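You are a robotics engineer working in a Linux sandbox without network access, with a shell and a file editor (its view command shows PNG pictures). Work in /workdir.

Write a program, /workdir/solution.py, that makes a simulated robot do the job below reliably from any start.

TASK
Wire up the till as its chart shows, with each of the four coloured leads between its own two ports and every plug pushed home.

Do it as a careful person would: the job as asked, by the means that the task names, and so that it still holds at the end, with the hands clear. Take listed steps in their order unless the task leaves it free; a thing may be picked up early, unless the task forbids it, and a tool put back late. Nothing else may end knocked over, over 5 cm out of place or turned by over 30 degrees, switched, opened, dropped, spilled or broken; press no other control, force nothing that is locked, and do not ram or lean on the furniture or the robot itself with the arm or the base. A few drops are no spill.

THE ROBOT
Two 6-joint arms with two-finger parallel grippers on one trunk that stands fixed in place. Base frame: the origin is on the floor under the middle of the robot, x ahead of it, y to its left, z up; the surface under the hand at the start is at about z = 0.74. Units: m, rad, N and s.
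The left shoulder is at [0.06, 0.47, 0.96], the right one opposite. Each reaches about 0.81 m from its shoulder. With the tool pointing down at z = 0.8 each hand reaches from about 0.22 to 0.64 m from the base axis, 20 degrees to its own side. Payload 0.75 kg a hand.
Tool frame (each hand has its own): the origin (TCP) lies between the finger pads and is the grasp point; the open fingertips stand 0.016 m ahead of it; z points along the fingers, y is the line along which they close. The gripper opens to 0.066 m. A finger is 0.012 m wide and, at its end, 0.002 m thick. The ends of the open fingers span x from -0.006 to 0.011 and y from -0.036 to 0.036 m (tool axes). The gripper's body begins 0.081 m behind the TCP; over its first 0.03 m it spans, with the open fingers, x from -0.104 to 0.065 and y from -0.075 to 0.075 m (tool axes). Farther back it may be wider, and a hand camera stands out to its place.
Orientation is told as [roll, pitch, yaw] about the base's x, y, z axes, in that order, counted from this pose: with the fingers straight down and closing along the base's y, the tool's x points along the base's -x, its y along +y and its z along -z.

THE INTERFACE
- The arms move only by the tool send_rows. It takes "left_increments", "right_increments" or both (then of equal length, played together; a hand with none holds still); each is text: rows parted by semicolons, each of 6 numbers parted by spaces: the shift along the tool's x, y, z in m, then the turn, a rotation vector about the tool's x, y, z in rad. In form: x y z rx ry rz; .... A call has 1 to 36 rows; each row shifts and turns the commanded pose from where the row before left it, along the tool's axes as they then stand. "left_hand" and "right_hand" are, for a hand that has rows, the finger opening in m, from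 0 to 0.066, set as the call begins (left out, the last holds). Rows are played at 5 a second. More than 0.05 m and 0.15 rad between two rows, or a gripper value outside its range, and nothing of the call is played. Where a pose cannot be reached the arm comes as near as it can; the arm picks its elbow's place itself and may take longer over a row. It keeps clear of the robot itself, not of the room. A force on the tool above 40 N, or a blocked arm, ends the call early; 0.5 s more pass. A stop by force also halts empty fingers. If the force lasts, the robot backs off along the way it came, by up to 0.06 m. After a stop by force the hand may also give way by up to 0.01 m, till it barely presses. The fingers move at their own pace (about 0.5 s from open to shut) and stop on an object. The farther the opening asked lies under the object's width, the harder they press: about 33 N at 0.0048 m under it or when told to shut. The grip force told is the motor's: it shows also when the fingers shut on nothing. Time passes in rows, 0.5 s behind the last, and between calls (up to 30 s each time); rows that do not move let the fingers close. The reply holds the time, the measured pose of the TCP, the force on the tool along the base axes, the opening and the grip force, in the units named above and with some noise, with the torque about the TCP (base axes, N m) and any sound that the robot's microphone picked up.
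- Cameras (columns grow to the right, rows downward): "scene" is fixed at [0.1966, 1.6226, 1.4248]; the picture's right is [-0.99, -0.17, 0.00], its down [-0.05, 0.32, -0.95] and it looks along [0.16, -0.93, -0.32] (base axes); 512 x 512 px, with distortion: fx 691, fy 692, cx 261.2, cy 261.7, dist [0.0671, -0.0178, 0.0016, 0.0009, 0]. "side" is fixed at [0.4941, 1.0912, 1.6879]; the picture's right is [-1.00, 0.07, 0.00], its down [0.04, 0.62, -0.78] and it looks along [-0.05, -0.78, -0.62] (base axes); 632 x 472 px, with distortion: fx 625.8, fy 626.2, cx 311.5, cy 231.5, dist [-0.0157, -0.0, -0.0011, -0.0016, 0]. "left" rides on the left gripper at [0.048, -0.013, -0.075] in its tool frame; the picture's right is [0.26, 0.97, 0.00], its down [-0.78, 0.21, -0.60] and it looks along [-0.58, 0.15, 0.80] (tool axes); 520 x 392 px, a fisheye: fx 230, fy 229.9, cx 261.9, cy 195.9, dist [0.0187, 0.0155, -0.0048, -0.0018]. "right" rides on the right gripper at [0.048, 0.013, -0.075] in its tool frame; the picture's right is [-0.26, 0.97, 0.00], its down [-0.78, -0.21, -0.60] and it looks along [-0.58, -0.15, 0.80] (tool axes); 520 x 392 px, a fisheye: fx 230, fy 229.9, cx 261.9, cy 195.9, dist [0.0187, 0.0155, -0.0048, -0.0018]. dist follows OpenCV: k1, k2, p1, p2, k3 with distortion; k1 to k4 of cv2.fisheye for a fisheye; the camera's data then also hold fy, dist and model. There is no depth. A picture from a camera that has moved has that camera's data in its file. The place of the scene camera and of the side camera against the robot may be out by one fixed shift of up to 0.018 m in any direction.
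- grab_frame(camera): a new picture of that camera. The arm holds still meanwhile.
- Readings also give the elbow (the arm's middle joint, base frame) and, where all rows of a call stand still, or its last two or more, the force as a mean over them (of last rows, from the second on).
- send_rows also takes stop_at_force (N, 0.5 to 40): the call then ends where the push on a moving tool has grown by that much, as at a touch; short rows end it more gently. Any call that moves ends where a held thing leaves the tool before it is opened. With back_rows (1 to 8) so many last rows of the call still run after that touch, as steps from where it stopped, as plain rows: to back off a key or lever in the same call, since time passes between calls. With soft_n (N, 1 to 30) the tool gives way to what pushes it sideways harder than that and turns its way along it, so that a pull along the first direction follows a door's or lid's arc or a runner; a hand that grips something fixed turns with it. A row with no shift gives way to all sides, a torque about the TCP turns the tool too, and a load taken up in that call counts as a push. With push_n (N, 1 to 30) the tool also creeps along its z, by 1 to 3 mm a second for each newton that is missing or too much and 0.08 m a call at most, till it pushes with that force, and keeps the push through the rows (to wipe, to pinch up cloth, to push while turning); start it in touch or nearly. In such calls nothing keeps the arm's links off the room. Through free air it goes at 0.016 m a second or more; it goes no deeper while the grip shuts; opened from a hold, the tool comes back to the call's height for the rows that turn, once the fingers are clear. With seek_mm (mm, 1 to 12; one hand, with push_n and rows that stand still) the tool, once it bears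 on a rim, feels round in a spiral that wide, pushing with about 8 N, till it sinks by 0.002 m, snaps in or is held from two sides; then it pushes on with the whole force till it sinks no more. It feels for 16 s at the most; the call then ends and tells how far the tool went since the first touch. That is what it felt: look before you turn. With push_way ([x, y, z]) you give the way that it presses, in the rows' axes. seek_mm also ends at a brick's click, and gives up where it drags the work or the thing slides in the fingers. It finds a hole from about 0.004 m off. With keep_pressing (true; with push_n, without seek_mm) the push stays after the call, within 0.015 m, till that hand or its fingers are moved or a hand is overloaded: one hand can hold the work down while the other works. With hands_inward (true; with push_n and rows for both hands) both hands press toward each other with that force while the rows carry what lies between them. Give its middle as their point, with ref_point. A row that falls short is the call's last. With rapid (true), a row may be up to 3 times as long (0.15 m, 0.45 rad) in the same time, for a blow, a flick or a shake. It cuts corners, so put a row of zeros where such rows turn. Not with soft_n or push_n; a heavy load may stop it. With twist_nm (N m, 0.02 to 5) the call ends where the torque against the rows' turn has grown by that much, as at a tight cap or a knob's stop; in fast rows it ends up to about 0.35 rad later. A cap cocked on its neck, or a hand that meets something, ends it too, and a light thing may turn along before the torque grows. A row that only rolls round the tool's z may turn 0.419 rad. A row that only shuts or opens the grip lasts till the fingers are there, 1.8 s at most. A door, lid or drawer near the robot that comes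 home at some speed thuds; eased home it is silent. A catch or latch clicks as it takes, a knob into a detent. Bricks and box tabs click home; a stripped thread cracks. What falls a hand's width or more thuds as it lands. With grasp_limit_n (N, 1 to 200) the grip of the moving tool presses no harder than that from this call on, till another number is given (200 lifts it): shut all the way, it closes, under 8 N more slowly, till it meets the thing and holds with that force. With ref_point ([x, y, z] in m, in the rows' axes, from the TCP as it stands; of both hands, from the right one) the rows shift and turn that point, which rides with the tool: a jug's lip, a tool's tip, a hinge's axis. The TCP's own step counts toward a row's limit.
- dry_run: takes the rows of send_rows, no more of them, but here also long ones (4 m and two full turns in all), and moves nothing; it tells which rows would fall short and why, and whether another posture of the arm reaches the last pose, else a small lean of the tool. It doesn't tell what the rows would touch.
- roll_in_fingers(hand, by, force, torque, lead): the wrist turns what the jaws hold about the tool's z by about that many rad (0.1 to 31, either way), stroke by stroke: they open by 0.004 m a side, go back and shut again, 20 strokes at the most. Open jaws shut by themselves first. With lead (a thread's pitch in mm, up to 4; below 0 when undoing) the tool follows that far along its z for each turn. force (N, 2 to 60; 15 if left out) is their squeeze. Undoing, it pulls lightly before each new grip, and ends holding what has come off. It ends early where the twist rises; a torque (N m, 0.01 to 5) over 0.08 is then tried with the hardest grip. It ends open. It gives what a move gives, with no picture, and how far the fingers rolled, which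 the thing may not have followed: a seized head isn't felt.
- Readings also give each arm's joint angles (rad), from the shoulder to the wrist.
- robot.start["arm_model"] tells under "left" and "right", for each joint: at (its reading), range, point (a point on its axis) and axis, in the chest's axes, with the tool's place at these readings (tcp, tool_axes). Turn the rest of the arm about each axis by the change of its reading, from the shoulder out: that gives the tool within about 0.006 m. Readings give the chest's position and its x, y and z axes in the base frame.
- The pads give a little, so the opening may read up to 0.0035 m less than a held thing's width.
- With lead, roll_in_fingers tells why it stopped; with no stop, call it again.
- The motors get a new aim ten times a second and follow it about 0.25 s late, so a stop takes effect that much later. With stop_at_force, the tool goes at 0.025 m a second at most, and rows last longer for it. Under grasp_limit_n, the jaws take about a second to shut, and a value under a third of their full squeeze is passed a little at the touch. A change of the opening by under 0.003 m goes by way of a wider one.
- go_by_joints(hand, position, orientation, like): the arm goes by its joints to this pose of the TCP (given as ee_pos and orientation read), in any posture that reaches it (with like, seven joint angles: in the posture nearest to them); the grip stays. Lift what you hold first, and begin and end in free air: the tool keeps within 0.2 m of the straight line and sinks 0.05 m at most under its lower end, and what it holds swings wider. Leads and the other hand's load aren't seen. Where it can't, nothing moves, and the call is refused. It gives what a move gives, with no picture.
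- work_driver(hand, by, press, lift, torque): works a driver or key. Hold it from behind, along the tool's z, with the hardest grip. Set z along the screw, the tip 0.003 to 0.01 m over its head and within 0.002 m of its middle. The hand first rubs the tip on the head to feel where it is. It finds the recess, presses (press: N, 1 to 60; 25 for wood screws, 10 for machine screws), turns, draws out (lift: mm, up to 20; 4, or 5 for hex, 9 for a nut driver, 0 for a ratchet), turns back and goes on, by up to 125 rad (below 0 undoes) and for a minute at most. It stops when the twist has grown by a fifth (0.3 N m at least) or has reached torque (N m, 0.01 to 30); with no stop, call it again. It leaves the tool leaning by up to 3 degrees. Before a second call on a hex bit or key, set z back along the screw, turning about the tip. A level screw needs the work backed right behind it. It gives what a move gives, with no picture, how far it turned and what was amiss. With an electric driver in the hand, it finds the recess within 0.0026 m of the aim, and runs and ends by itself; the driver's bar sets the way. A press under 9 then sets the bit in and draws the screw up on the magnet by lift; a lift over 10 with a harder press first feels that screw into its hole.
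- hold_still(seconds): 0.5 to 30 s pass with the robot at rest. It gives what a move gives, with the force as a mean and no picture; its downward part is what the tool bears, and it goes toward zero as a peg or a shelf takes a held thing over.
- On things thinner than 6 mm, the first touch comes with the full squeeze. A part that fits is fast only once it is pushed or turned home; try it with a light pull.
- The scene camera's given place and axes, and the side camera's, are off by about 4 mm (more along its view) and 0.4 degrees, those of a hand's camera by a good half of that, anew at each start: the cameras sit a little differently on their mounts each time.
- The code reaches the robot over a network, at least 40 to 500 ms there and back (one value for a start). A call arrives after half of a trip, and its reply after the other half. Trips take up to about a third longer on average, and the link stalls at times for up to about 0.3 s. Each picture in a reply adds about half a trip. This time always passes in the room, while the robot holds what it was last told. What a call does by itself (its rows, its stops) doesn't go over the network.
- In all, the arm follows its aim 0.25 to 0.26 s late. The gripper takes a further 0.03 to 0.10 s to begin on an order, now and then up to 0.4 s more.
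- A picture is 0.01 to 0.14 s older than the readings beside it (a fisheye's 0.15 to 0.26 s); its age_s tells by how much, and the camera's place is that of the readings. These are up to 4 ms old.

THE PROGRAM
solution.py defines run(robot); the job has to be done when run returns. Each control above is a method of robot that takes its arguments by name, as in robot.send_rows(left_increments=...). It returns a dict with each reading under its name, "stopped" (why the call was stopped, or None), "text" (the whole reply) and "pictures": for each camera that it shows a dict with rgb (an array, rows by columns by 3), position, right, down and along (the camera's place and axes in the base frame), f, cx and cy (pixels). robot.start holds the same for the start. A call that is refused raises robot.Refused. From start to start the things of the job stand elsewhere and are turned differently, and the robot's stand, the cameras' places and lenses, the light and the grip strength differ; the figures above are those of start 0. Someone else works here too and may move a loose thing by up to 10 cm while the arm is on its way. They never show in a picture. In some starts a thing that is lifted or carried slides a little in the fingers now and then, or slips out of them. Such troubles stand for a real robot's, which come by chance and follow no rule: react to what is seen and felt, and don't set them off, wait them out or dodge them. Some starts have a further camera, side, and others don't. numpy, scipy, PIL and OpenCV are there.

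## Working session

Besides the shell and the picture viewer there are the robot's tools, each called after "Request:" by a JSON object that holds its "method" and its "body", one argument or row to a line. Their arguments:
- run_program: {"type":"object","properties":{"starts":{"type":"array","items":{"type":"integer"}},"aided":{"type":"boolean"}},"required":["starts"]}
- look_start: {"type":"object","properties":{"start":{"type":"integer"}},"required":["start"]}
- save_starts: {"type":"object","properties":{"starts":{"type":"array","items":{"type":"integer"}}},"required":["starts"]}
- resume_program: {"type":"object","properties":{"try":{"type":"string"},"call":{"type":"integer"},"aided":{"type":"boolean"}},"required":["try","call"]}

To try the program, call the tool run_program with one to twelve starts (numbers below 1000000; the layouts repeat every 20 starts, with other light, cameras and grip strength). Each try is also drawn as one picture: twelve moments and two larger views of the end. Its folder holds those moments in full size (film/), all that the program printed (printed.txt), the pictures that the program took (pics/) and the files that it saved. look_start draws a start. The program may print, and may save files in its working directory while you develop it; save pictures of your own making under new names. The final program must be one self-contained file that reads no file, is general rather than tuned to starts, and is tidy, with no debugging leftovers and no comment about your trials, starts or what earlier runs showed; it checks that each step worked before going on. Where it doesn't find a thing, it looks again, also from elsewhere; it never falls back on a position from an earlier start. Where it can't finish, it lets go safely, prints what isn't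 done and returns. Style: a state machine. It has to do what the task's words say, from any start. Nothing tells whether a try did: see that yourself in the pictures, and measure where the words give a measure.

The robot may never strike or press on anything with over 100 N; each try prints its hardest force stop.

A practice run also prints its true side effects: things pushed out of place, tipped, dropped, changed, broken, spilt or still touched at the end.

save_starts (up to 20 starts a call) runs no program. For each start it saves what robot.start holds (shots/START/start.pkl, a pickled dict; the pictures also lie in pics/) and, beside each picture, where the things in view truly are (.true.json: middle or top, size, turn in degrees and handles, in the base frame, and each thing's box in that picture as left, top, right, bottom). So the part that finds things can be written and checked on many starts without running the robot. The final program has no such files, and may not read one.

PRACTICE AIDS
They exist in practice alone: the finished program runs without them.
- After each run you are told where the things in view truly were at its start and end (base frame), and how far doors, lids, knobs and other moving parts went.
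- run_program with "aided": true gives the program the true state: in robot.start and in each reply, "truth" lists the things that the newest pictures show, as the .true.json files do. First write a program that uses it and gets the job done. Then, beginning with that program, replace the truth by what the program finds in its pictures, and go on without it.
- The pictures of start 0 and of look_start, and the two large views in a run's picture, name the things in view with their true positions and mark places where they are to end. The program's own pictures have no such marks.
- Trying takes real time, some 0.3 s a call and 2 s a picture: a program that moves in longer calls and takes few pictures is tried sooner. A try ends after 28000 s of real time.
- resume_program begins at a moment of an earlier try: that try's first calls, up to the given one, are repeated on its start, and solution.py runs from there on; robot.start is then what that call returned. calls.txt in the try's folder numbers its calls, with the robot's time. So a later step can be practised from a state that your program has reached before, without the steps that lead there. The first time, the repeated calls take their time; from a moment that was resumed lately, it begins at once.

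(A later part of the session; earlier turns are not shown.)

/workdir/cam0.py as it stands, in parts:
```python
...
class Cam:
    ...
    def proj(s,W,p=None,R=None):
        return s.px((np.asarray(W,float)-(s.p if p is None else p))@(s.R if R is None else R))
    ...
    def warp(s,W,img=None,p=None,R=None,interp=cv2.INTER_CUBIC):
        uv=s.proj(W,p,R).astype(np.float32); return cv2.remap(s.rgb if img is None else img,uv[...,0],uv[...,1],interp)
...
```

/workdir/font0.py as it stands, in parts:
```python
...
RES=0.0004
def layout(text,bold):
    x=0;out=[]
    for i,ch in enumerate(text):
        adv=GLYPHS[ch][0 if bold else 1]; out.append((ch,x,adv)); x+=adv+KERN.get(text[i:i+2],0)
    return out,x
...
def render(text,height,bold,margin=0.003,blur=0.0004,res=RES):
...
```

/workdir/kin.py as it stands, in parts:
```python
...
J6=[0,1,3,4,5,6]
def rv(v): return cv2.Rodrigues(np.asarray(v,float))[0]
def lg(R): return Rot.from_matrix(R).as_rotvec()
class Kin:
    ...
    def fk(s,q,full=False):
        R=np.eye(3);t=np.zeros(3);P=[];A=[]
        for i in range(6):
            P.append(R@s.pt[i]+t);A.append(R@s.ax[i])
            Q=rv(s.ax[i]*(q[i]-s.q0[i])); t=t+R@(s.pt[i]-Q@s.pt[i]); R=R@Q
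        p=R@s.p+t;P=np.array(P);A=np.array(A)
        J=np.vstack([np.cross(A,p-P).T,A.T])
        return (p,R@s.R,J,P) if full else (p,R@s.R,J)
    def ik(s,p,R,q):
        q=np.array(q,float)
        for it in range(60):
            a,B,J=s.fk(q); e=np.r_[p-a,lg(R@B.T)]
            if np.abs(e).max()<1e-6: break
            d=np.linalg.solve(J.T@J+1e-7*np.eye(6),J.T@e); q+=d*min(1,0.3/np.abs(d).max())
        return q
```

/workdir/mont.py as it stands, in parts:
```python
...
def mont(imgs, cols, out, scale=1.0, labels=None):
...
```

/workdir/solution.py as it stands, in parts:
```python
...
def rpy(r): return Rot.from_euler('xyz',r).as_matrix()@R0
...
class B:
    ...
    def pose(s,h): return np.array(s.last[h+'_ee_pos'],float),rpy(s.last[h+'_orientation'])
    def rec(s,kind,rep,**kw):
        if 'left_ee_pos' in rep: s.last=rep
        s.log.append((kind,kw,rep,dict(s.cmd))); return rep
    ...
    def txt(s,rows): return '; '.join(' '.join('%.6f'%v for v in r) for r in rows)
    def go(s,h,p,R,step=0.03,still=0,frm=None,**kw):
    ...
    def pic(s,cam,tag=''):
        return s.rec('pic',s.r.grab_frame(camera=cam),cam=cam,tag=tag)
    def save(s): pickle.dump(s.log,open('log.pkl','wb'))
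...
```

View /workdir/v/a.png

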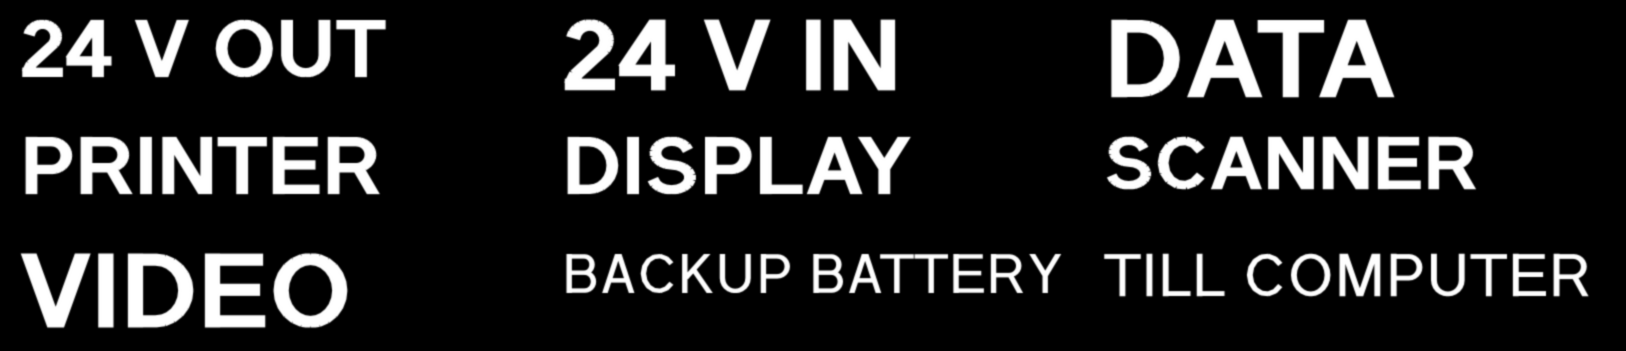

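```bash
cd /workdir; cat > trk0.py <<'E'
import numpy as np, cv2
from font0 import *
from scipy.optimize import least_squares
# text, y, z, height, bold, sign
LINES=[['24 V OUT',.375,.0625,.0087,1,1],['24 V IN',.26,.0625,.0115,1,-1],['DATA',.19,.0625,.0117,1,-1],['PRINTER',.07,.0625,.0087,1,1],['DISPLAY',-.015,.0625,.0089,1,1],['SCANNER',-.10,.0625,.0076,1,1],['VIDEO',-.235,.0625,.0114,1,1],['DATA',-.37,.0625,.0117,1,-1],
 ['BACKUP BATTERY',.375,.011,.0059,0,1],['RECEIPT PRINTER',.225,.011,.0058,0,-1],['TILL COMPUTER',-.015,.011,.0064,0,1],['CUSTOMER DISPLAY',-.235,.011,.0052,0,1],['BARCODE SCANNER',-.37,.011,.0053,0,-1]]
def grid(y,z,W,H,res):
    Y,Z=np.meshgrid(y-(np.arange(W)-(W-1)/2)*res,z-(np.arange(H)-(H-1)/2)*res); return np.stack([np.zeros_like(Y),Y,Z],-1)
def peak(m):
    i,j=np.unravel_index(np.argmax(m),m.shape)
    if not(0<i<m.shape[0]-1 and 0<j<m.shape[1]-1): return None
    g=np.array([m[i,j+1]-m[i,j-1],m[i+1,j]-m[i-1,j]])/2; c=(m[i+1,j+1]+m[i-1,j-1]-m[i+1,j-1]-m[i-1,j+1])/4
    H=-np.array([[m[i,j+1]+m[i,j-1]-2*m[i,j],c],[c,m[i+1,j]+m[i-1,j]-2*m[i,j]]])
    if np.linalg.eigvalsh(H)[0]<1e-3: return None
    return np.array([j,i])+np.linalg.solve(H,g)-(np.array(m.shape[::-1])-1)/2,m[i,j],H
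def coarse(c,p,R,line,win=0.035):
    t,y,z,h,b,sg=line; res=0.001; T=sg*render(t,h,b,0.004,0.0008,res); best=(-1,)
    n=int(win/res); G=grid(0,0,T.shape[1]+2*n,T.shape[0]+2*n,res); gs=cv2.GaussianBlur(c.g,(0,0),0.7)
    for a in np.radians([-8,-4,0,4,8]):
        for s in(0.88,0.94,1,1.06,1.12):
            A=rv([a,0,0])*s; m=cv2.matchTemplate(c.warp(G@A.T+[0,y,z],gs,p,R,cv2.INTER_LINEAR),T,cv2.TM_CCOEFF_NORMED)
            i,j=np.unravel_index(np.argmax(m),m.shape)
            if m[i,j]>best[0]: best=(m[i,j],A,A@[0,-(j-n)*res,-(i-n)*res])
    sc,A,d=best; Q=np.array([[0,u,v] for u in(-.025,0,.025) for v in(-.005,.005)])
    return sc,Q+[0,y,z],c.proj(Q@A.T+d+[0,y,z],p,R)
def letters(c,p,R,lines,n=4,thr=0.7):
    out=[]
    for li,(t,y,z,h,b,sg) in enumerate(lines):
        X=np.array([0,y,z])-p; d=np.linalg.norm(X)
        if h*c.f[0]/d*X[0]/d<4.5 or (X@R[:,2])<0.35*d: continue
        T=sg*render(t,h,b); H,W=T.shape; I=c.warp(grid(y,z,W+2*n,H+2*n,RES),c.g,p,R)
        lay,w=layout(t,b); k=h/100/RES
        for ci,(ch,x,adv) in enumerate(lay):
            if ch==' ' or (not b and ci%2==0): continue
            u=W/2+(x+adv/2-w/2)*k; hw=(65 if b else 130)*k; a=max(0,int(u-hw)); e=min(W,int(u+hw)+1)
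            r=peak(cv2.matchTemplate(I[2:-2,a:e+2*n],T[2:-2,a:e],cv2.TM_CCOEFF_NORMED))
            if r is None or r[1]<thr: continue
            P=np.array([0,y-(u-W/2)*RES,z]); out.append((P,c.proj(P-np.r_[0,r[0]]*RES,p,R),r[1],li,ci))
    return out
def solve(c,p0,R0,P,uv,sig=0.15,sp=0.01,sr=0.06,x0=None):
    def f(x): return np.r_[((c.proj(P,p0+x[:3],rv(x[3:])@R0)-uv)/np.reshape(sig,(-1,1))).ravel(),x[:3]/sp,x[3:]/sr]
    r=least_squares(f,np.zeros(6) if x0 is None else x0,loss='soft_l1',f_scale=2,x_scale=[.01]*3+[.1]*3)
    return r.x,np.linalg.inv(r.jac.T@r.jac)
def track(c,p0,R0,li,lines):
    sc,P,uv=coarse(c,p0,R0,lines[li])
    if sc<0.55: return None
    x,_=solve(c,p0,R0,P,uv,1.0)
    for n in(9,6,3,3):
        M=letters(c,p0+x[:3],rv(x[3:])@R0,lines,n)
        if len(M)<3: return None
        x,C=solve(c,p0,R0,np.array([m[0] for m in M]),np.array([m[1] for m in M]),1.0 if n==9 else 0.2,x0=x)
    return x,C,M,sc
E
cat > ba.py <<'E'
import pickle,numpy as np
from trk0 import *; from mont import *
np.set_printoptions(precision=2,suppress=True,linewidth=200)
V=[]
for s,h in((1,'left'),(0,'right')):
    L=pickle.load(open(f'runs/003_start{s}/log.pkl','rb'))
    for n,(kw,rep) in enumerate([(kw,rep) for k,kw,rep,cmd in L if k=='pic']):
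        y,fx,by=kw['tag']; c=Cam(rep['pictures'][h]); li=int(np.argmin([abs(l[1]-y) for l in LINES[:8]]))
        V.append((s,n,c,c.p-[fx,by,.749],c.R,li))
sx=np.ones(len(LINES))
for it in range(3):
    D=[]
    for s,n,c,p0,R0,li in V:
        r=track(c,p0,R0,li,LINES)
        if r is None: continue
        D.append((s,n,c,p0,R0,li)+r)
    nl=len(LINES); base=np.array([l[1:4] for l in LINES]); N=len(D)
    def f(v):
        a=v[:3*nl].reshape(-1,3); X=v[3*nl:3*nl+6*N].reshape(-1,6); g=v[3*nl+6*N:].reshape(-1,6); o=[]
        for d,x in zip(D,X):
            s,n,c,p0,R0,li,_,_,M,_=d; P=np.array([m[0] for m in M]); k=np.array([m[3] for m in M])
            P[:,1]+=(P[:,1]-base[k,0])*a[k,2]+a[k,0]; P[:,2]+=a[k,1]
            o.append(((c.proj(P,p0+x[:3],rv(x[3:])@R0)-np.array([m[1] for m in M]))/0.15).ravel())
            o.append((x-g[li])/np.r_[[.002]*3,[.02]*3])
        o.append((a[:8,0]+base[:8,0]-[.375,.26,.19,.07,-.015,-.1,-.235,-.37])/0.0003); o.append((a[:8,1]+base[:8,1]-0.0625)/0.0003); o.append(a.ravel()/0.1)
        return np.concatenate(o)
    r=least_squares(f,np.r_[np.zeros(3*nl),np.concatenate([d[6] for d in D]),np.zeros(48)],loss='soft_l1',f_scale=2,x_scale='jac',max_nfev=8)
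    a=r.x[:3*nl].reshape(-1,3)
    for l,d in zip(LINES,a): l[1]+=d[0];l[2]+=d[1];l[3]*=1+d[2]
    print(it,N,'rms',np.sqrt(np.mean(r.fun**2))*0.15)
for l in LINES: print(l[0],np.round(np.array(l[1:4])*1000,3))
X=r.x[3*nl:3*nl+6*N].reshape(-1,6)
for d,x in list(zip(D,X))[::2]: print(d[0],d[1],d[5],len(d[8]),'%.2f'%d[9],x[:3]*1000,np.degrees(x[3:]),'sd',np.sqrt(np.diag(d[7]))*np.r_[[1000]*3,[57.3]*3])
pickle.dump((LINES,[(d[2],d[3]+x[:3],rv(x[3:])@d[4],d[5],d[8]) for d,x in zip(D,X)]),open('ba.pkl','wb'))
E
time python3 ba.py
```

```text
0 69 rms 0.18639317947191417
1 69 rms 0.11643609760108917
2 69 rms 0.0888249225955557
24 V OUT [375.02  62.37   8.42]
24 V IN [261.29  62.38  11.32]
DATA [189.05  62.44  11.71]
PRINTER [69.81 62.59  8.55]
DISPLAY [-15.17  62.54   8.84]
SCANNER [-100.11   62.61    7.57]
VIDEO [-235.12   62.64   11.29]
DATA [-369.93   62.39   11.61]
BACKUP BATTERY [374.95  11.56   5.66]
RECEIPT PRINTER [225.14  11.57   5.7 ]
TILL COMPUTER [-15.04  11.5    6.35]
CUSTOMER DISPLAY [-235.12   11.42    5.01]
BARCODE SCANNER [-369.68   11.54    4.98]
1 0 0 8 0.97 [ 2.37  3.79 -1.55] [ 0.84 -0.75 -0.26] sd [3.32 1.41 7.47 0.14 2.02 0.3 ]
1 2 0 13 0.90 [3.9  1.93 0.76] [ 0.57 -0.67 -0.35] sd [0.35 0.7  0.82 0.07 0.37 0.31]
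1 4 0 13 0.92 [4.7  0.03 1.18] [ 0.16 -0.93 -0.24] sd [0.46 0.87 1.02 0.09 0.4  0.35]
1 6 0 18 0.89 [3.86 1.64 1.12] [ 0.69 -0.6  -0.26] sd [0.53 0.36 1.55 0.04 0.52 0.1 ]
1 8 1 8 0.90 [ 1.55  2.93 -0.86] [ 0.86 -0.77 -0.31] sd [0.86 1.99 1.33 0.12 0.57 0.79]
1 10 1 11 0.89 [ 2.03  1.95 -0.12] [ 0.71 -0.95 -0.12] sd [0.39 0.57 0.83 0.07 0.42 0.27]
1 12 1 11 0.93 [ 0.53  1.42 -0.13] [ 0.95 -0.49 -0.01] sd [0.38 0.62 0.76 0.13 0.32 0.26]
1 14 2 13 0.96 [-0.24  1.41 -2.32] [ 1.02 -0.98  0.12] sd [1.03 1.47 1.06 0.13 0.33 0.4 ]
1 16 2 11 0.87 [ 1.78  0.87 -0.51] [ 1.01 -0.86  0.44] sd [0.35 0.45 0.5  0.06 0.25 0.24]
1 18 2 17 0.93 [ 3.19  1.22 -0.16] [ 0.62 -1.15  0.06] sd [0.08 0.1  0.55 0.02 0.23 0.03]
1 20 2 17 0.94 [ 1.53  0.74 -1.54] [ 0.98 -1.11  0.23] sd [0.15 0.37 0.79 0.03 0.27 0.12]
1 22 3 11 0.90 [1.19 1.11 0.72] [0.96 0.22 0.19] sd [0.61 0.41 1.73 0.04 0.76 0.18]
1 24 3 13 0.88 [1.33 0.91 0.43] [ 0.95 -0.17  0.33] sd [0.23 0.43 1.13 0.03 0.59 0.22]
1 26 3 13 0.93 [0.18 1.   0.36] [1.   0.25 0.27] sd [0.35 0.43 1.09 0.07 0.53 0.2 ]
1 28 4 17 0.97 [0.9  1.74 0.72] [0.96 0.19 0.04] sd [0.81 1.07 0.93 0.1  0.3  0.29]
1 30 4 17 0.89 [0.7  1.44 0.14] [0.94 0.17 0.19] sd [0.08 0.13 0.31 0.03 0.16 0.06]
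1 32 4 18 0.89 [1.78 1.54 0.21] [ 0.85 -0.16  0.21] sd [0.09 0.17 0.53 0.03 0.24 0.07]
1 34 4 18 0.92 [1.56 1.38 0.37] [ 0.9  -0.11  0.25] sd [0.13 0.19 0.85 0.03 0.32 0.06]
0 1 7 10 0.94 [ 3.95 -1.79 -1.15] [ 1.46 -0.9  -2.86] sd [0.92 1.08 1.51 0.1  0.59 0.39]
0 3 7 15 0.90 [ 4.59 -1.71  0.33] [ 2.03 -0.49 -2.55] sd [0.39 0.4  0.83 0.03 0.39 0.16]
0 5 7 10 0.91 [ 4.4  -1.46 -1.22] [ 1.97 -0.87 -2.59] sd [0.79 1.1  1.95 0.09 0.77 0.42]
0 7 6 5 0.90 [ 0.65 -0.19 -0.59] [ 1.34 -0.1  -3.11] sd [4.51 6.47 7.15 0.81 2.26 1.94]
0 9 6 13 0.87 [ 1.03 -1.5  -0.2 ] [ 1.56 -0.16 -2.93] sd [0.22 0.39 0.58 0.08 0.29 0.21]
0 11 6 13 0.89 [ 0.63 -1.17 -0.53] [ 1.48 -0.38 -2.75] sd [0.32 0.29 0.42 0.1  0.17 0.16]
0 13 6 13 0.91 [ 1.34 -1.44 -0.27] [ 1.52 -0.23 -2.88] sd [0.5  0.72 0.98 0.1  0.39 0.29]
0 15 5 14 0.77 [0.99 0.13 0.2 ] [ 1.43  0.33 -3.19] sd [0.31 0.16 0.64 0.04 0.37 0.1 ]
0 17 5 13 0.82 [-0.04 -1.16 -0.47] [ 1.73  0.16 -2.98] sd [0.26 0.37 1.25 0.04 0.67 0.23]
0 19 5 13 0.77 [ 0.63 -0.86 -0.23] [ 1.54  0.38 -3.19] sd [0.25 0.37 0.71 0.04 0.39 0.21]
0 21 4 21 0.92 [-0.4  -0.93  0.47] [ 1.55  0.82 -2.61] sd [0.28 0.47 0.36 0.08 0.15 0.13]
0 23 4 20 0.85 [-1.43 -1.12 -0.15] [ 1.61  0.65 -2.66] sd [0.09 0.1  0.29 0.02 0.16 0.05]
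0 25 4 14 0.84 [-1.58 -1.4  -0.27] [ 1.87  0.49 -2.15] sd [0.32 0.34 0.28 0.05 0.14 0.2 ]
0 27 4 13 0.73 [-0.82 -1.55 -0.43] [ 1.75  0.45 -2.76] sd [0.3  0.43 0.37 0.06 0.22 0.23]
0 29 3 18 0.68 [-1.09 -1.09  2.85] [ 1.73  1.06 -2.6 ] sd [0.15 0.11 0.23 0.02 0.13 0.04]
0 31 3 12 0.67 [-1.31 -1.77 -0.02] [ 1.86  1.15 -2.45] sd [0.41 0.39 0.67 0.05 0.39 0.21]
0 33 3 16 0.83 [-1.55 -1.95  0.26] [ 1.35  1.62 -2.62] sd [0.13 0.27 0.25 0.04 0.13 0.11]
real	3m29.054s
user	2m49.721s
sys	0m20.116s
```

```bash
cd /workdir; python3 - <<'E'
import pickle,numpy as np
from trk0 import *; from mont import *
LINES,D=pickle.load(open('ba.pkl','rb'))
ims=[];res=0.00015
for li in range(8):
    y=LINES[li][1]; G=grid(y,0.049,440,300,res); A=[]
    for c,p,R,l,M in D:
        if sum(m[3]==li for m in M)>=len(LINES[li][0].replace(' ',''))-1 and l==li and -p[0]<0.175: A.append(c.warp(G,c.g,p,R))
    a=np.median(A,0); print(li,len(A))
    # port extents by the edges of profiles
    i0=150+int(0.009/res)
    sub=a[i0-45:i0+45,220-75:220+75]
    sy=cv2.GaussianBlur(sub,(0,0),1); g=np.hypot(*np.gradient(sy)); g=np.maximum(g-np.percentile(g,60),0)
    m=cv2.matchTemplate(np.pad(sy,12,mode='edge').astype(np.float32),sy[::-1,::-1].astype(np.float32).copy(),cv2.TM_CCOEFF_NORMED); pk=np.unravel_index(m.argmax(),m.shape)
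    m2=cv2.matchTemplate(np.pad(g,12).astype(np.float32),g[::-1,::-1].astype(np.float32).copy(),cv2.TM_CCOEFF_NORMED); pk2=np.unravel_index(m2.argmax(),m2.shape)
    print('  centre offset mm (y,z from label y, 40)',[-(pk[1]-12)/2*res*1000,-(pk[0]-12)/2*res*1000],[-(pk2[1]-12)/2*res*1000,-(pk2[0]-12)/2*res*1000])
    v=cv2.cvtColor(np.clip((a-a.min())/(np.percentile(a,99)-a.min())*255,0,255).astype(np.uint8),8)
    T=render(LINES[li][0],LINES[li][3],1,0.003,0,res); cs,_=cv2.findContours((T>.5).astype(np.uint8),cv2.RETR_LIST,cv2.CHAIN_APPROX_NONE)
    off=(int(round(220-T.shape[1]/2)),int(round(150-(LINES[li][2]-0.049)/res-T.shape[0]/2))); cv2.drawContours(v,cs,-1,(0,0,255),1,offset=off)
    for k in range(-10,11,5): cv2.line(v,(int(220+k*0.001/res),i0+45),(int(220+k*0.001/res),i0+52),(0,255,0)); cv2.line(v,(130,int(i0+k*0.001/res)),(138,int(i0+k*0.001/res)),(0,255,0))
    ims.append(v)
mont(ims,4,'v/a.png')
E
```

```text
0 6
  centre offset mm (y,z from label y, 40) [np.float64(-0.075), np.float64(0.225)] [np.float64(-0.075), np.float64(0.225)]
1 6
  centre offset mm (y,z from label y, 40) [np.float64(-0.225), np.float64(0.37499999999999994)] [np.float64(-0.225), np.float64(0.3)]
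2 6
  centre offset mm (y,z from label y, 40) [np.float64(-0.15), np.float64(0.3)] [np.float64(-0.15), np.float64(0.3)]
3 12
  centre offset mm (y,z from label y, 40) [np.float64(-0.15), np.float64(0.3)] [np.float64(-0.15), np.float64(0.3)]
4 13
  centre offset mm (y,z from label y, 40) [np.float64(-0.15), np.float64(0.37499999999999994)] [np.float64(-0.15), np.float64(0.3)]
5 7
  centre offset mm (y,z from label y, 40) [np.float64(-0.225), np.float64(0.3)] [np.float64(-0.225), np.float64(0.3)]
6 6
  centre offset mm (y,z from label y, 40) [np.float64(-0.225), np.float64(0.3)] [np.float64(-0.225), np.float64(0.3)]
7 6
  centre offset mm (y,z from label y, 40) [np.float64(-0.075), np.float64(0.225)] [np.float64(-0.075), np.float64(0.225)]
```

View /workdir/v/a.png

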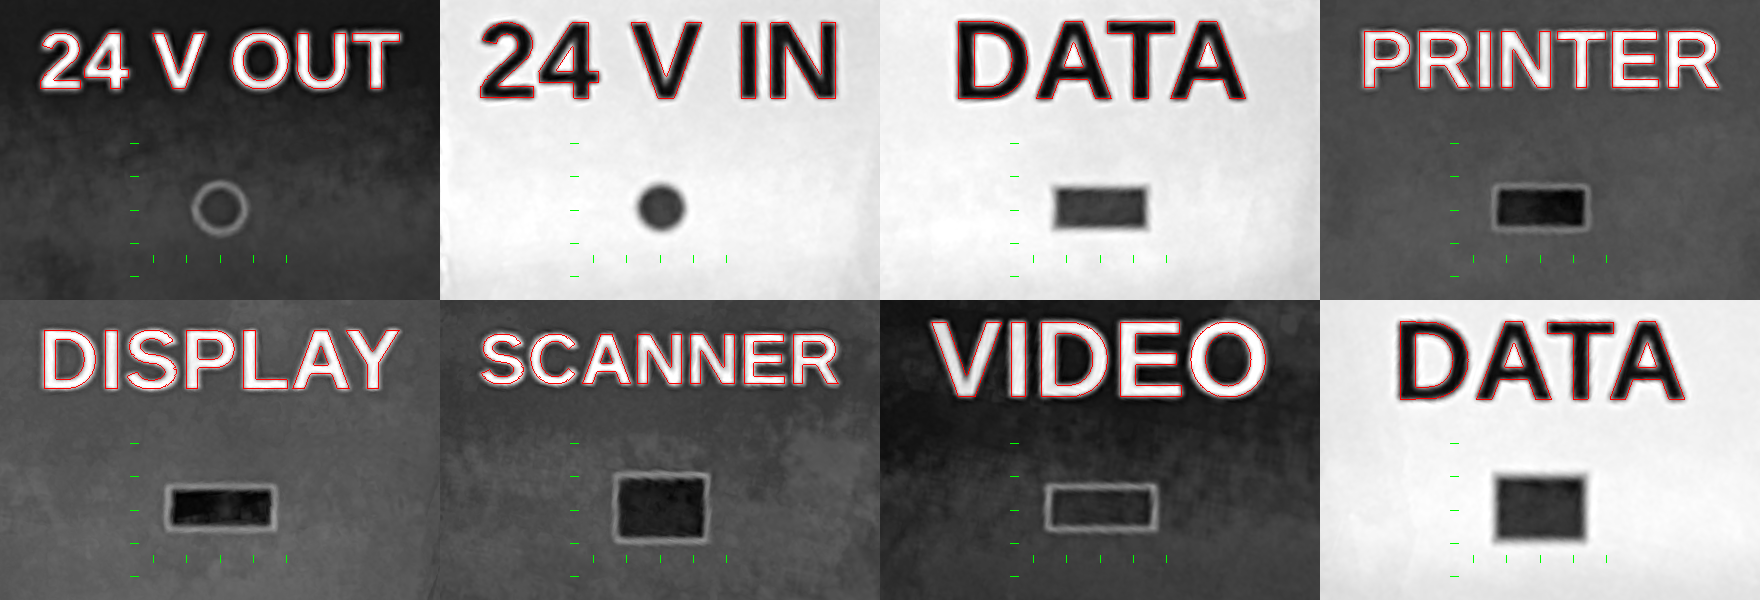

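```bash
cd /workdir; cat > e3.py <<'E'
import sys; sys.path.insert(0,'/workdir')
from kin import *; from lib0 import *
np.set_printoptions(precision=3,suppress=True,linewidth=200)
def run(robot):
    b=B(robot)
    T={t['name']:t for t in robot.start['truth']}
    bx,by,_=T['till kit board']['centre']; fx=bx+0.048
    data=[]
    for h,sg in(('left',1),('right',-1)):
        K=Kin(robot.start,h)
        p=np.array([0.35,sg*0.40,1.0]); o=[0,-np.radians(75),0]
        q=K.ik(p,rpy(o),[0.5,-0.5,2.5,0,-0.5,0]); print(h,q)
        rep=robot.go_by_joints(hand=h,position=p.tolist(),orientation=o,like=np.insert(q,2,0).tolist()); b.rec('gbj',rep)
        print([l for l in rep['text'].split('\n') if not l.startswith(('left_','right_','chest'))],rep[h+'_joint angles'],rep[h+'_ee_pos'],rep[h+'_orientation'])
        b.cmd[h]=(p,rpy(o))
        b.go(h,[fx-0.11,sg*0.35,0.88],rpy([0,-np.radians(55),0]))
        for y in([0.26,0.07] if sg>0 else [-0.37]):
            rep=b.go(h,[fx-0.08,by+y,0.82],rpy([0,-np.radians(43),0]))
            q=np.array(rep[h+'_joint angles'])[J6]; qc=K.ik(*b.cmd[h],q); print(q)
            t=0
            for d in [0.006]*5+[-0.006]*10+[0.003]*14+[0]*2+[-0.012]:
                t+=d; p,R,_=K.fk(qc+t*np.array([0.7,1,1,1.5,1.5,1.5]))
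                rows=b.rows(*b.cmd[h],p,R); rep=robot.send_rows(**{h+'_increments':b.txt(rows)}); b.cmd[h]=(p,R); b.rec('go',rep)
                data.append((h,y,t,qc+t*np.array([0.7,1,1,1.5,1.5,1.5]),K.ik(*b.pose(h),q),rep[h+'_wrist_force']+rep[h+'_moment'],K.fk(q)[2],rep['time_s']))
        b.go(h,[fx-0.11,sg*0.35,0.88],rpy([0,-np.radians(55),0]))
    pickle.dump(data,open('data.pkl','wb')); b.save()
E
cp e3.py solution.py
```

```text
(no output)
```

Request:
{"method": "run_program", "body": {
  "starts": [1],
  "aided": true
}}

```text
start 1: the program ran to its end; ended at 128 s after 105 calls; force stops 0; side effects: none; picture: runs/004_start1/film.png
truly, at the start (base frame, m): red lead middle [0.318, 0.33, 0.752]; red plug middle [0.407, 0.392, 0.756], turned -90.0 degrees; red plug middle [0.407, 0.268, 0.756], turned -90.0 degrees; grey lead middle [0.318, 0.15, 0.752]; grey plug middle [0.406, 0.212, 0.756], turned -90.0 degrees; grey plug middle [0.406, 0.088, 0.756], turned -90.0 degrees; blue lead middle [0.308, -0.08, 0.752]; blue plug middle [0.406, 0.03, 0.756], turned -90.0 degrees; blue plug middle [0.406, -0.19, 0.756], turned -90.0 degrees; yellow lead middle [0.308, -0.355, 0.752]; yellow plug middle [0.408, -0.245, 0.756], turned -90.0 degrees; yellow plug middle [0.408, -0.465, 0.756], turned -90.0 degrees; receipt printer middle [0.537, 0.19, 0.819], turned -90.0 degrees; till kit board middle [0.434, -0.035, 0.759], turned -90.0 degrees; till computer middle [0.537, -0.05, 0.798], turned -90.0 degrees; customer display middle [0.537, -0.27, 0.842], turned -90.0 degrees
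truly, at the end (base frame, m): red lead middle [0.318, 0.33, 0.752]; red plug middle [0.407, 0.392, 0.756], turned -90.0 degrees; red plug middle [0.407, 0.268, 0.756], turned -90.0 degrees; grey lead middle [0.318, 0.15, 0.752]; grey plug middle [0.406, 0.212, 0.756], turned -90.0 degrees; grey plug middle [0.406, 0.088, 0.756], turned -90.0 degrees; blue lead middle [0.308, -0.08, 0.752]; blue plug middle [0.406, 0.03, 0.756], turned -90.0 degrees; blue plug middle [0.406, -0.19, 0.756], turned -90.0 degrees; yellow lead middle [0.308, -0.355, 0.752]; yellow plug middle [0.408, -0.245, 0.756], turned -90.0 degrees; yellow plug middle [0.408, -0.465, 0.756], turned -90.0 degrees; backup battery middle [0.537, 0.34, 0.819], turned -90.0 degrees; barcode scanner middle [0.537, -0.405, 0.831], turned -90.0 degrees; customer display middle [0.537, -0.27, 0.842], turned -90.0 degrees; receipt printer middle [0.537, 0.19, 0.819], turned -90.0 degrees
left [ 0.626 -0.559  2.835  1.07  -0.7   -0.765]
['time_s: 4.3'] [0.63, -0.545, 0.0, 2.831, 1.079, -0.693, -0.771] [0.3504, 0.3972, 0.9948] [0.022, -1.29, -0.028]
go left [0.372 0.35  0.88 ] t 6.2 err mm [-3.1  4.6 -1.1] deg [0.4  0.22 0.28] F [-3.6, 3.9, 1.2] op 0.0661 None
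go left [0.402 0.225 0.82 ] t 8.1 err mm [-2.6  4.6 -2.8] deg [0.67 0.08 0.11] F [-2.4, 3.5, 1.6] op 0.0661 None
[ 0.873  0.36   2.238  1.597 -0.555 -0.885]
go left [0.402 0.035 0.82 ] t 45.2 err mm [-3.6  5.1 -8.3] deg [ 0.68  0.6  -0.07] F [-2.8, 6.3, 2.3] op 0.0661 None
[ 1.129  0.719  1.525  2.154 -0.822 -1.342]
go left [0.372 0.35  0.88 ] t 83.3 err mm [-1.1 -0.2 -8.5] deg [0.71 1.19 0.29] F [2.8, -4.2, -5.0] op 0.0661 None
right [ 0.624 -0.56   2.835  1.069 -0.699 -0.765]
['time_s: 87.0'] [0.625, -0.543, 0.0, 2.834, 1.063, -0.693, -0.757] [0.3504, -0.3975, 0.9949] [-0.018, -1.293, 0.024]
go right [ 0.372 -0.35   0.88 ] t 88.9 err mm [-3.6 -4.2 -0.9] deg [-0.36  0.22 -0.11] F [-3.7, -3.7, 3.0] op 0.0661 None
go right [ 0.402 -0.405  0.82 ] t 90.6 err mm [-2.6 -1.6 -2.6] deg [-0.21  0.6   0.32] F [-5.7, -0.6, 3.1] op 0.0661 None
[ 0.3    0.168  2.615  0.527 -0.408 -0.272]
go right [ 0.372 -0.35   0.88 ] t 127.7 err mm [ -1.2  -3.1 -10.6] deg [-0.58  1.31 -0.1 ] F [4.9, 2.9, -3.1] op 0.0661 None
```

```bash
cd /workdir; python3 - <<'E'
import pickle,numpy as np
np.set_printoptions(precision=1,suppress=True,linewidth=200)
D=pickle.load(open('runs/004_start1/data.pkl','rb'))
for k in range(3):
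    d=D[k*32:(k+1)*32]
    lag=np.array([x[3]-x[4] for x in d]); tau=np.array([x[6].T@np.array(x[5]) for x in d]); q=np.array([x[4] for x in d])
    print(d[0][:2],'K',[round(np.polyfit(lag[:,i],tau[:,i],1)[0],1) for i in range(6)],'tau0',[round(np.polyfit(lag[:,i],tau[:,i],1)[1],2) for i in range(6)])
    for i,x in enumerate(d):
        if k==0 or i in(4,14,28,30): print('%5.0f'%(x[2]*1000),'lag',lag[i]*1000,'dq',(q[i]-q[max(i-1,0)])*1000,np.round(x[7],1))
E
```

```text
('left', 0.26) K [np.float64(-29.7), np.float64(-90.0), np.float64(-129.6), np.float64(-11.4), np.float64(-68.4), np.float64(-3.1)] tau0 [np.float64(0.04), np.float64(-1.31), np.float64(-0.51), np.float64(-0.08), np.float64(0.02), np.float64(0.0)]
    6 lag [ 0.7 -1.4 -3.6 -2.8  2.9  4. ] dq [0. 0. 0. 0. 0. 0.] 9.1
   12 lag [  1.5  -3.4  -1.2  10.4   5.1 -12.6] dq [ 3.4  8.   3.6 -4.3  6.7 25.6] 10.2
   18 lag [ 3.2 -2.9  0.3  6.6  2.5 -8.9] dq [ 2.5  5.6  4.5 12.9 11.7  5.2] 11.3
   24 lag [ 2.3 -3.8  3.5  1.3  4.3  5.1] dq [ 5.2  6.8  2.7 14.3  7.2 -4.9] 12.5
   30 lag [ 1.2 -4.2  6.6 -1.5  6.3  2.9] dq [ 5.3  6.4  2.9 11.8  7.  11.2] 13.6
   24 lag [ -1.6 -10.6   0.1 -12.5  -4.2   8.7] dq [ -1.4   0.4   0.6   2.    1.4 -14.9] 14.6
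   18 lag [ -4.7 -15.6  -6.6  -5.6  -4.3   1.8] dq [ -1.   -1.    0.6 -15.9  -8.9  -2.1] 15.8
   12 lag [ -4.6 -21.6 -10.8  -1.1  -4.4  -6.3] dq [ -4.3  -0.   -1.8 -13.6  -8.9  -0.9] 16.8
    6 lag [ -1.8 -27.  -13.3  -2.4  -7.5  -1.6] dq [ -7.   -0.6  -3.5  -7.7  -5.9 -13.7] 18.0
    0 lag [ -1.6 -33.4 -13.7  -1.1  -7.3 -10. ] dq [ -4.5   0.4  -5.6 -10.3  -9.2  -0.6] 19.1
   -6 lag [  0.4 -32.6 -12.   -4.7  -7.9   2.9] dq [ -6.2  -6.8  -7.7  -5.4  -8.4 -21.9] 20.2
  -12 lag [ -2.4 -34.1 -12.8  -0.9  -9.5  -6.5] dq [ -1.4  -4.5  -5.2 -12.8  -7.4   0.4] 21.2
  -18 lag [ -5.4 -34.   -6.1 -17.5  -3.    9.7] dq [ -1.2  -6.1 -12.7   7.7 -15.5 -25.1] 22.5
  -24 lag [ -3.1 -33.7  -6.9 -13.8  -4.5   5.5] dq [ -6.4  -6.3  -5.2 -12.7  -7.4  -4.8] 23.5
  -30 lag [ -2.1 -33.5  -6.4 -16.2  -5.4  14.6] dq [ -5.3  -6.3  -6.5  -6.6  -8.1 -18.1] 24.6
  -27 lag [ -0.4 -30.2  -2.7  -0.4   0.3   3.2] dq [  0.4  -0.3  -0.7 -11.3  -1.1  15.9] 25.6
  -24 lag [  2.2 -26.5  -0.2 -16.1   3.7  15.8] dq [-0.5 -0.6  0.5 20.3  1.1 -8.2] 26.8
  -21 lag [  0.6 -23.1  -0.9  -5.9   5.3   8.4] dq [ 3.7 -0.4  3.7 -5.7  2.9 11.9] 27.8
  -18 lag [  2.7 -20.9  -0.    3.6  -2.9   2. ] dq [-0.   0.7  2.1 -5.  12.7 11. ] 28.9
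  -15 lag [  0.2 -16.4   0.    3.9   0.4  -3.9] dq [ 4.6 -1.5  2.9  4.1  1.3 10.3] 30.0
  -12 lag [  2.5 -13.9   0.3   2.   -2.    1.2] dq [-0.2  0.5  2.7  6.5  6.9 -0.5] 31.0
   -9 lag [  2.6 -10.8  -3.2   3.5  -0.4  -4.3] dq [ 2.  -0.2  6.5  3.   2.9 10. ] 32.2
   -6 lag [ 3.9 -7.3 -1.5  2.4  2.1  1.8] dq [ 0.8 -0.5  1.3  5.5  2.  -1.6] 33.3
   -3 lag [ 2.1 -4.9  1.6 -5.8  2.5  6.2] dq [ 3.9  0.6 -0.1 12.8  4.1  0.1] 34.4
   -0 lag [ 4.4 -2.6  4.1 -6.3 -1.5  9.4] dq [-0.2  0.7  0.5  5.   8.4  1.3] 35.5
    3 lag [  3.4  -6.4   2.1  12.7   1.1 -10.5] dq [  3.1   6.9   5.  -14.4   1.9  24.4] 36.6
    6 lag [ 2.9 -3.7  3.5 -4.9  5.8  6.9] dq [  2.7   0.3   1.6  22.1  -0.2 -12.9] 37.6
    9 lag [ 3.3 -1.4  0.7  0.7  1.8  0.7] dq [ 1.7  0.6  5.8 -1.1  8.4 10.7] 38.6
   12 lag [ 1.7 -4.1  2.6 -8.1  5.6  6.4] dq [ 3.7  5.7  1.1 13.2  0.7 -1.3] 39.7
   12 lag [-1.6 -5.   2.  -6.4  6.1  3.3] dq [ 3.3  1.   0.6 -1.6 -0.6  3.2] 40.8
   12 lag [ -1.5  -5.3   3.  -11.9   5.6   8.4] dq [-0.1  0.3 -1.1  5.4  0.5 -5.1] 41.9
   -0 lag [ -3.1 -16.4 -10.7  -1.5  -7.   -3.1] dq [ -6.8  -0.9   1.7 -28.4  -5.4  -6.5] 43.0
('left', 0.07) K [np.float64(108.2), np.float64(-75.8), np.float64(-116.8), np.float64(-45.4), np.float64(-0.8), np.float64(-1.1)] tau0 [np.float64(0.04), np.float64(-1.62), np.float64(-0.77), np.float64(-0.04), np.float64(0.05), np.float64(-0.01)]
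   30 lag [ 0.  -4.1 -3.   4.2  4.1  1. ] dq [ 4.2  1.8  9.7  8.  11.2  2.1] 50.8
  -30 lag [ -3.4 -46.3 -16.6  -5.7  -7.7  -3.5] dq [ -0.8  -8.3  -0.9 -12.7  -9.8  -1. ] 61.8
   12 lag [-1.2 -7.9 -0.7  4.4  4.6 -2.7] dq [ 5.2  4.3  0.4  3.2 -1.   6. ] 77.0
   12 lag [-1.2 -9.1 -1.6  1.8  3.3 -2.9] dq [ 0.   0.1  1.2 -1.   0.7  1.4] 79.2
('right', -0.37) K [np.float64(-24.4), np.float64(-109.7), np.float64(-233.8), np.float64(-3.6), np.float64(-95.0), np.float64(-1.9)] tau0 [np.float64(-0.01), np.float64(-1.24), np.float64(-0.02), np.float64(-0.01), np.float64(-0.35), np.float64(0.0)]
   30 lag [ 4.6 -0.6  5.1  8.  -1.6 -4. ] dq [ 1.6  3.8  7.6 -2.3 13.6 13.7] 96.0
  -30 lag [ -2.4 -26.7  -7.7  -9.1 -12.3   5.7] dq [ -6.9  -6.6  -6.8 -16.8  -7.2  -2.2] 107.0
   12 lag [ 3.6 -1.1  4.7  4.5 -4.2 -2.3] dq [-1.8  2.9  1.3  7.3 13.6  5.2] 122.7
   12 lag [ 4.  -2.2  3.3  7.6 -3.1 -5.4] dq [ 1.6  0.7  0.3  6.4 -1.7 -4.5] 124.9
```

```bash
cd /workdir; python3 - <<'E'
import pickle,numpy as np
from kin import *; from lib0 import *
np.set_printoptions(precision=1,suppress=True,linewidth=200)
D=pickle.load(open('runs/004_start1/data.pkl','rb')); L=pickle.load(open('runs/004_start1/log.pkl','rb'))
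K=Kin(pickle.load(open('shots/1/start.pkl','rb')),'left')
for x,l in list(zip(D[:32],L[3:35]))[4:]:
    r=l[2]; q=np.array(r['left_joint angles'])[J6]; p,R,J=K.fk(q)
    print('%4.0f'%(x[2]*1000),'lag',((x[3]-q)*1000).round(0),'fkerr',(p-r['left_ee_pos'])*1000,lg(R@rpy(r['left_orientation']).T)*1000,'tau',(J.T@np.array(x[5])*10).round(0))
E
```

```text
  30 lag [ 1. -3.  6. -4.  6.  6.] fkerr [-0.2  0.3  0. ] [ 0.9  1.2 -0.5] tau [ -2. -13. -11.  -3.  -4.  -1.]
  24 lag [ -1.  -9.  -0. -13.  -5.   9.] fkerr [0.2 0.  0.4] [-1.4  0.1  0.3] tau [ 4. -2. -1. -1.  1. -1.]
  18 lag [ -5. -15.  -6.  -8.  -4.   2.] fkerr [-0.  -0.1  0.1] [-1.1  0.3  1.5] tau [2. 4. 3. 2. 4. 1.]
  12 lag [ -4. -21. -10.  -1.  -4.  -7.] fkerr [ 0.3 -0.1  0.3] [-1.  -0.7  0.8] tau [-2. 10. 15.  4.  2.  1.]
   6 lag [ -1. -27. -13.  -3.  -8.  -2.] fkerr [ 0.   0.1 -0.2] [-0.6  0.8  0.8] tau [ 1. 12. 12.  3.  4.  0.]
   0 lag [ -1. -31. -14.  -2.  -6.  -9.] fkerr [0.4 0.4 0.8] [-0.2 -1.4  1.3] tau [ 4. 16. 10.  3.  7.  1.]
  -6 lag [  1. -32. -13.  -5.  -6.   1.] fkerr [0.1 0.8 0. ] [ 0.3 -0.5  3.1] tau [-0. 15. 10.  2.  5. -0.]
 -12 lag [ -3. -33. -13.  -2.  -8.  -6.] fkerr [-0.1  0.1  0.3] [ 0.4 -0.7  0.5] tau [ 3. 18. 13.  3.  7.  0.]
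 -18 lag [ -4. -32.  -7. -20.  -4.  13.] fkerr [-0.1  0.5  0.2] [ 0.3  1.4 -0. ] tau [ 4. 16.  6.  2.  7.  0.]
 -24 lag [ -3. -33.  -8. -15.  -6.   7.] fkerr [-0.5  0.  -0.3] [ 0.4  2.1 -1.5] tau [ 3. 20. 10.  3.  8.  0.]
 -30 lag [ -2. -33.  -7. -15.  -4.  12.] fkerr [0.1 0.5 0.1] [-0.2 -0.9  1.7] tau [ 2. 23. 15.  3.  7. -0.]
 -27 lag [  1. -29.  -4.  -1.   0.   3.] fkerr [-0.1  0.7  0. ] [0.  0.4 1.3] tau [  3.   8. -10.  -2.   5.   0.]
 -24 lag [  3. -26.  -1. -15.   5.  16.] fkerr [0.1 0.5 0.1] [ 1.8 -0.7 -0.3] tau [ 4. 15.  0. -0.  5.  0.]
 -21 lag [  1. -23.  -1.  -6.   4.   9.] fkerr [-0.1 -0.1 -0.2] [ 0.   0.7 -1.1] tau [ 4.  8. -8. -2.  4.  0.]
 -18 lag [  3. -20.  -2.   4.  -4.   2.] fkerr [-0.5  0.4 -0.4] [ 0.7  1.7 -1.3] tau [  7.   3. -12.  -3.   4.  -0.]
 -15 lag [  2. -17.  -1.   3.   0.  -3.] fkerr [ 0.   1.  -0.7] [1.7 1.6 1.5] tau [-0. -1. -9. -3.  2. -0.]
 -12 lag [  4. -14.  -1.   3.  -2.  -1.] fkerr [ 0.   0.9 -0.4] [0.2 0.9 1.9] tau [  1.  -4. -12.  -3.  -1.  -1.]
  -9 lag [  2. -11.  -3.   3.  -1.  -5.] fkerr [-0.2 -0.2 -0.2] [-0.5  0.4 -0. ] tau [-2. -1. -5. -2. -1. -1.]
  -6 lag [ 2. -8. -2.  2.  4.  1.] fkerr [-0.5  0.  -0.4] [ 1.7  0.2 -0. ] tau [ 2. -8. -5. -1. -2. -0.]
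  -3 lag [ 3. -5.  1. -5.  3.  6.] fkerr [ 0.2  0.7 -0.2] [ 1.4 -0.3  0.8] tau [-1. -9. -5. -2. -4. -0.]
  -0 lag [ 5. -2.  4. -5. -1.  8.] fkerr [0.3 0.3 0.2] [-0.3 -0.7  0.9] tau [ -2. -11. -10.  -3.  -4.  -1.]
   3 lag [ 4. -6.  3.  8.  1. -6.] fkerr [0.  0.1 0. ] [0.8 1.  0.5] tau [ -7. -14. -11.  -2.  -6.   0.]
   6 lag [ 4. -3.  3. -5.  5.  9.] fkerr [-0.   0.2 -0. ] [ 1.   0.8 -1.5] tau [ 2. -8. -6. -2. -2. -0.]
   9 lag [ 3. -1.  1. -1.  3.  1.] fkerr [0.  0.  0.2] [ 0.3 -0.6  1.1] tau [ -1. -13. -13.  -3.  -4.  -0.]
  12 lag [ 1. -2.  2. -8.  7.  7.] fkerr [-0.1 -0.1  0.7] [ 0.4 -1.4 -0.9] tau [ -2. -11.  -4.  -1.  -5.  -0.]
  12 lag [ -2.  -4.   2. -12.   7.   7.] fkerr [-0.4  0.2  0.1] [0.6 1.4 1.5] tau [ -5. -10.  -5.  -2.  -5.  -1.]
  12 lag [ -2.  -4.   2. -12.   7.   7.] fkerr [-0.3  0.2  0.3] [-0.1 -0.6  0.9] tau [-3. -8. -1. -0. -4.  0.]
  -0 lag [ -2. -16. -10.  -3.  -8.  -2.] fkerr [0.3 0.2 0. ] [-0.9  1.   1.2] tau [2. 5. 4. 1. 4. 0.]
```

```bash
cd /workdir; python3 - <<'E'
import re
s=open('trk0.py').read()
a=s.index('LINES=[');b=s.index('def grid')
s=s[:a]+'''LINES=[['24 V OUT',.37515,.0622,.00842,1,1],['24 V IN',.26117,.0622,.0113,1,-1],['DATA',.18917,.0622,.01166,1,-1],['PRINTER',.07015,.0622,.00855,1,1],['DISPLAY',-.01485,.0622,.00884,1,1],['SCANNER',-.09982,.0622,.00757,1,1],['VIDEO',-.23482,.0622,.01129,1,1],['DATA',-.36985,.0622,.01166,1,-1],
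 ['BACKUP BATTERY',.3751,.0113,.00566,0,1],['RECEIPT PRINTER',.2251,.0113,.0057,0,-1],['TILL COMPUTER',-.0148,.0112,.00635,0,1],['CUSTOMER DISPLAY',-.2348,.0111,.00501,0,1],['BARCODE SCANNER',-.3697,.0113,.00498,0,-1]]
PORTY=[.375,.261,.189,.07,-.015,-.1,-.235,-.37]
'''+s[b:]
open('trk0.py','w').write(s)
E
cat > lib1.py <<'E'
import sys; sys.path.insert(0,'/workdir')
from kin import *; from lib0 import *; from trk0 import *
np.set_printoptions(precision=2,suppress=True,linewidth=200)
def extra(rep): return [l for l in rep['text'].split('\n') if not l.startswith(('left_','right_','chest','time_s','left joints','right joints'))]
class Arm:
    def __init__(s,b,h,K):
        s.b=b;s.h=h;s.K=K;s.lag=np.array([[2.5,-3,2,3,4,3],[-2.5,-30,-11,-3,-6,-3]])*1e-3; s.off=(np.zeros(3),np.eye(3))
    def q(s): return s.K.ik(*s.b.pose(s.h),np.array(s.b.last[s.h+'_joint angles'])[J6])
    def send(s,rows,**kw):
        b=s.b; rep=b.r.send_rows(**{s.h+'_increments':b.txt(rows)},**kw); p,R=b.cmd[s.h]
        for r in rows: p=p+R@r[:3]; R=R@rv(r[3:])
        b.cmd[s.h]=(p,R); b.rec('go',rep,h=s.h,**kw); e=extra(rep)
        if e: print('   ',e)
        if rep['stopped'] or 'out of reach' in rep['text']: b.cmd[s.h]=b.pose(s.h)
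        return rep
    def to(s,p,R,step=0.02,still=0,**kw): return s.send(s.b.rows(*s.b.cmd[s.h],p,R,step)+[np.zeros(6)]*still,**kw)
    def read2true(s):
        p,R=s.b.pose(s.h); return p+s.off[0],s.off[1]@R
    def reach(s,p,R,n=1,tol=0.0005,step=0.02,**kw):
        p=p-s.off[0]; R=s.off[1].T@R; errs=[]
        for it in range(n):
            q=s.q(); qd=s.K.ik(p,R,q); qc=s.K.ik(*s.b.cmd[s.h],q); dq=qd-q
            mv=np.abs(dq)>np.array([.7,.7,.7,3,2,3])*1e-3; k=(dq<0).astype(int); lag=s.lag[k,np.arange(6)]
            qn=np.where(mv,qd+lag,qc)
            s.to(*s.K.fk(qn)[:2],step,**kw); q2=s.q()
            for i in range(6):
                if mv[i]:
                    seen=qn[i]-q2[i]; moved=(q2[i]-q[i])*np.sign(dq[i])>0.001
                    s.lag[k[i],i]+=(0.9 if i==1 else 0.5 if i==2 else 0.25)*(seen-s.lag[k[i],i])
            a,A=s.b.pose(s.h); e=a-p; errs.append((e*1000).round(1).tolist())
            if np.linalg.norm(e)<tol: break
        print('reach',errs,np.degrees(lg(A@R.T)),'F',s.b.last[s.h+'_wrist_force'])
    def look(s,li,kit,tag=''):
        rep=s.b.pic(s.h,(tag,li,kit)); c=Cam(rep['pictures'][s.h]); p,R=s.b.pose(s.h)
        p0=p+s.off[0]+s.off[1]@(c.p-p)-kit; R0=s.off[1]@c.R
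        r=track(c,p0,R0,li,LINES)
        if r is None: print('look failed'); return rep
        x=r[0]; D=rv(x[3:])@R0@c.R.T; s.off=(p0+x[:3]+kit+D@(p-c.p)-p,D)
        print('look',tag,len(r[2]),'off',s.off[0]*1000,np.degrees(lg(D)),'sd',np.sqrt(np.diag(r[1]))*np.r_[[1000]*3,[57.3]*3]); return rep
def tilt(th,yaw=0): return rpy([0,-np.radians(th),np.radians(yaw)])
def flip(b,h,K):
    sg=1 if h=='left' else -1; p=np.array([0.35,sg*0.40,1.0]); o=[0,-np.radians(75),0]
    q=K.ik(p,rpy(o),[0.5,-0.5,2.5,0,-0.5,0])
    b.rec('gbj',b.r.go_by_joints(hand=h,position=p.tolist(),orientation=o,like=np.insert(q,2,0).tolist())); b.cmd[h]=(p,rpy(o))
def plugs(rep,name): return [(t['centre'],t.get('yaw'),t.get('tilt')) for t in rep['truth'] if t['name']==name]
E
cat > e4.py <<'E'
import sys; sys.path.insert(0,'/workdir')
from lib1 import *
def run(robot):
    b=B(robot)
    T={t['name']:t for t in robot.start['truth']}
    bx,by,_=T['till kit board']['centre']; kit=np.array([bx+0.048,by,0.749])
    h='left'; K=Kin(robot.start,h); flip(b,h,K); a=Arm(b,h,K); R=tilt(42)
    a.to(kit+[-0.11,0.3,0.13],tilt(55),0.03)
    a.reach(kit+[-0.09,0.247,0.06],R,1,left_hand=0.04)
    for i in range(4): a.send([np.zeros(6)]); print(b.last['left_ee_pos'],b.last['left_orientation'])
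    for i in range(3): b.rec('hold',robot.hold_still(seconds=1)); print(b.last['left_ee_pos'],b.last['left_orientation'])
    a.look(1,kit,'pre')
    g=kit+[-0.076-0.006-0.004,0.247,0.0212]
    a.reach(g+[0,0,0.02],R,5); a.look(1,kit,'pre2')
    a.reach(g,R,4); a.look(1,kit,'down')
    a.send([np.zeros(6)]*4,left_hand=0.0); print(b.last['left_opening'],b.last['left_grip_force']); rep=a.look(1,kit,'shut'); print(plugs(rep,'grey plug'))
    a.reach(g+[0,0,0.04],R,1); rep=a.look(1,kit,'lift'); print(plugs(rep,'grey plug'))
    t=kit+[-0.0245-0.006-0.004-0.01,0.189,0.0212+0.033]
    a.reach(t,R,5); rep=a.look(2,kit,'front'); print(plugs(rep,'grey plug'))
    a.reach(t+[0.006,0,0],R,5); rep=a.look(2,kit,'front2'); print(plugs(rep,'grey plug')); b.pic('side')
    b.save()
E
cp e4.py solution.py
```

```text
(no output)
```

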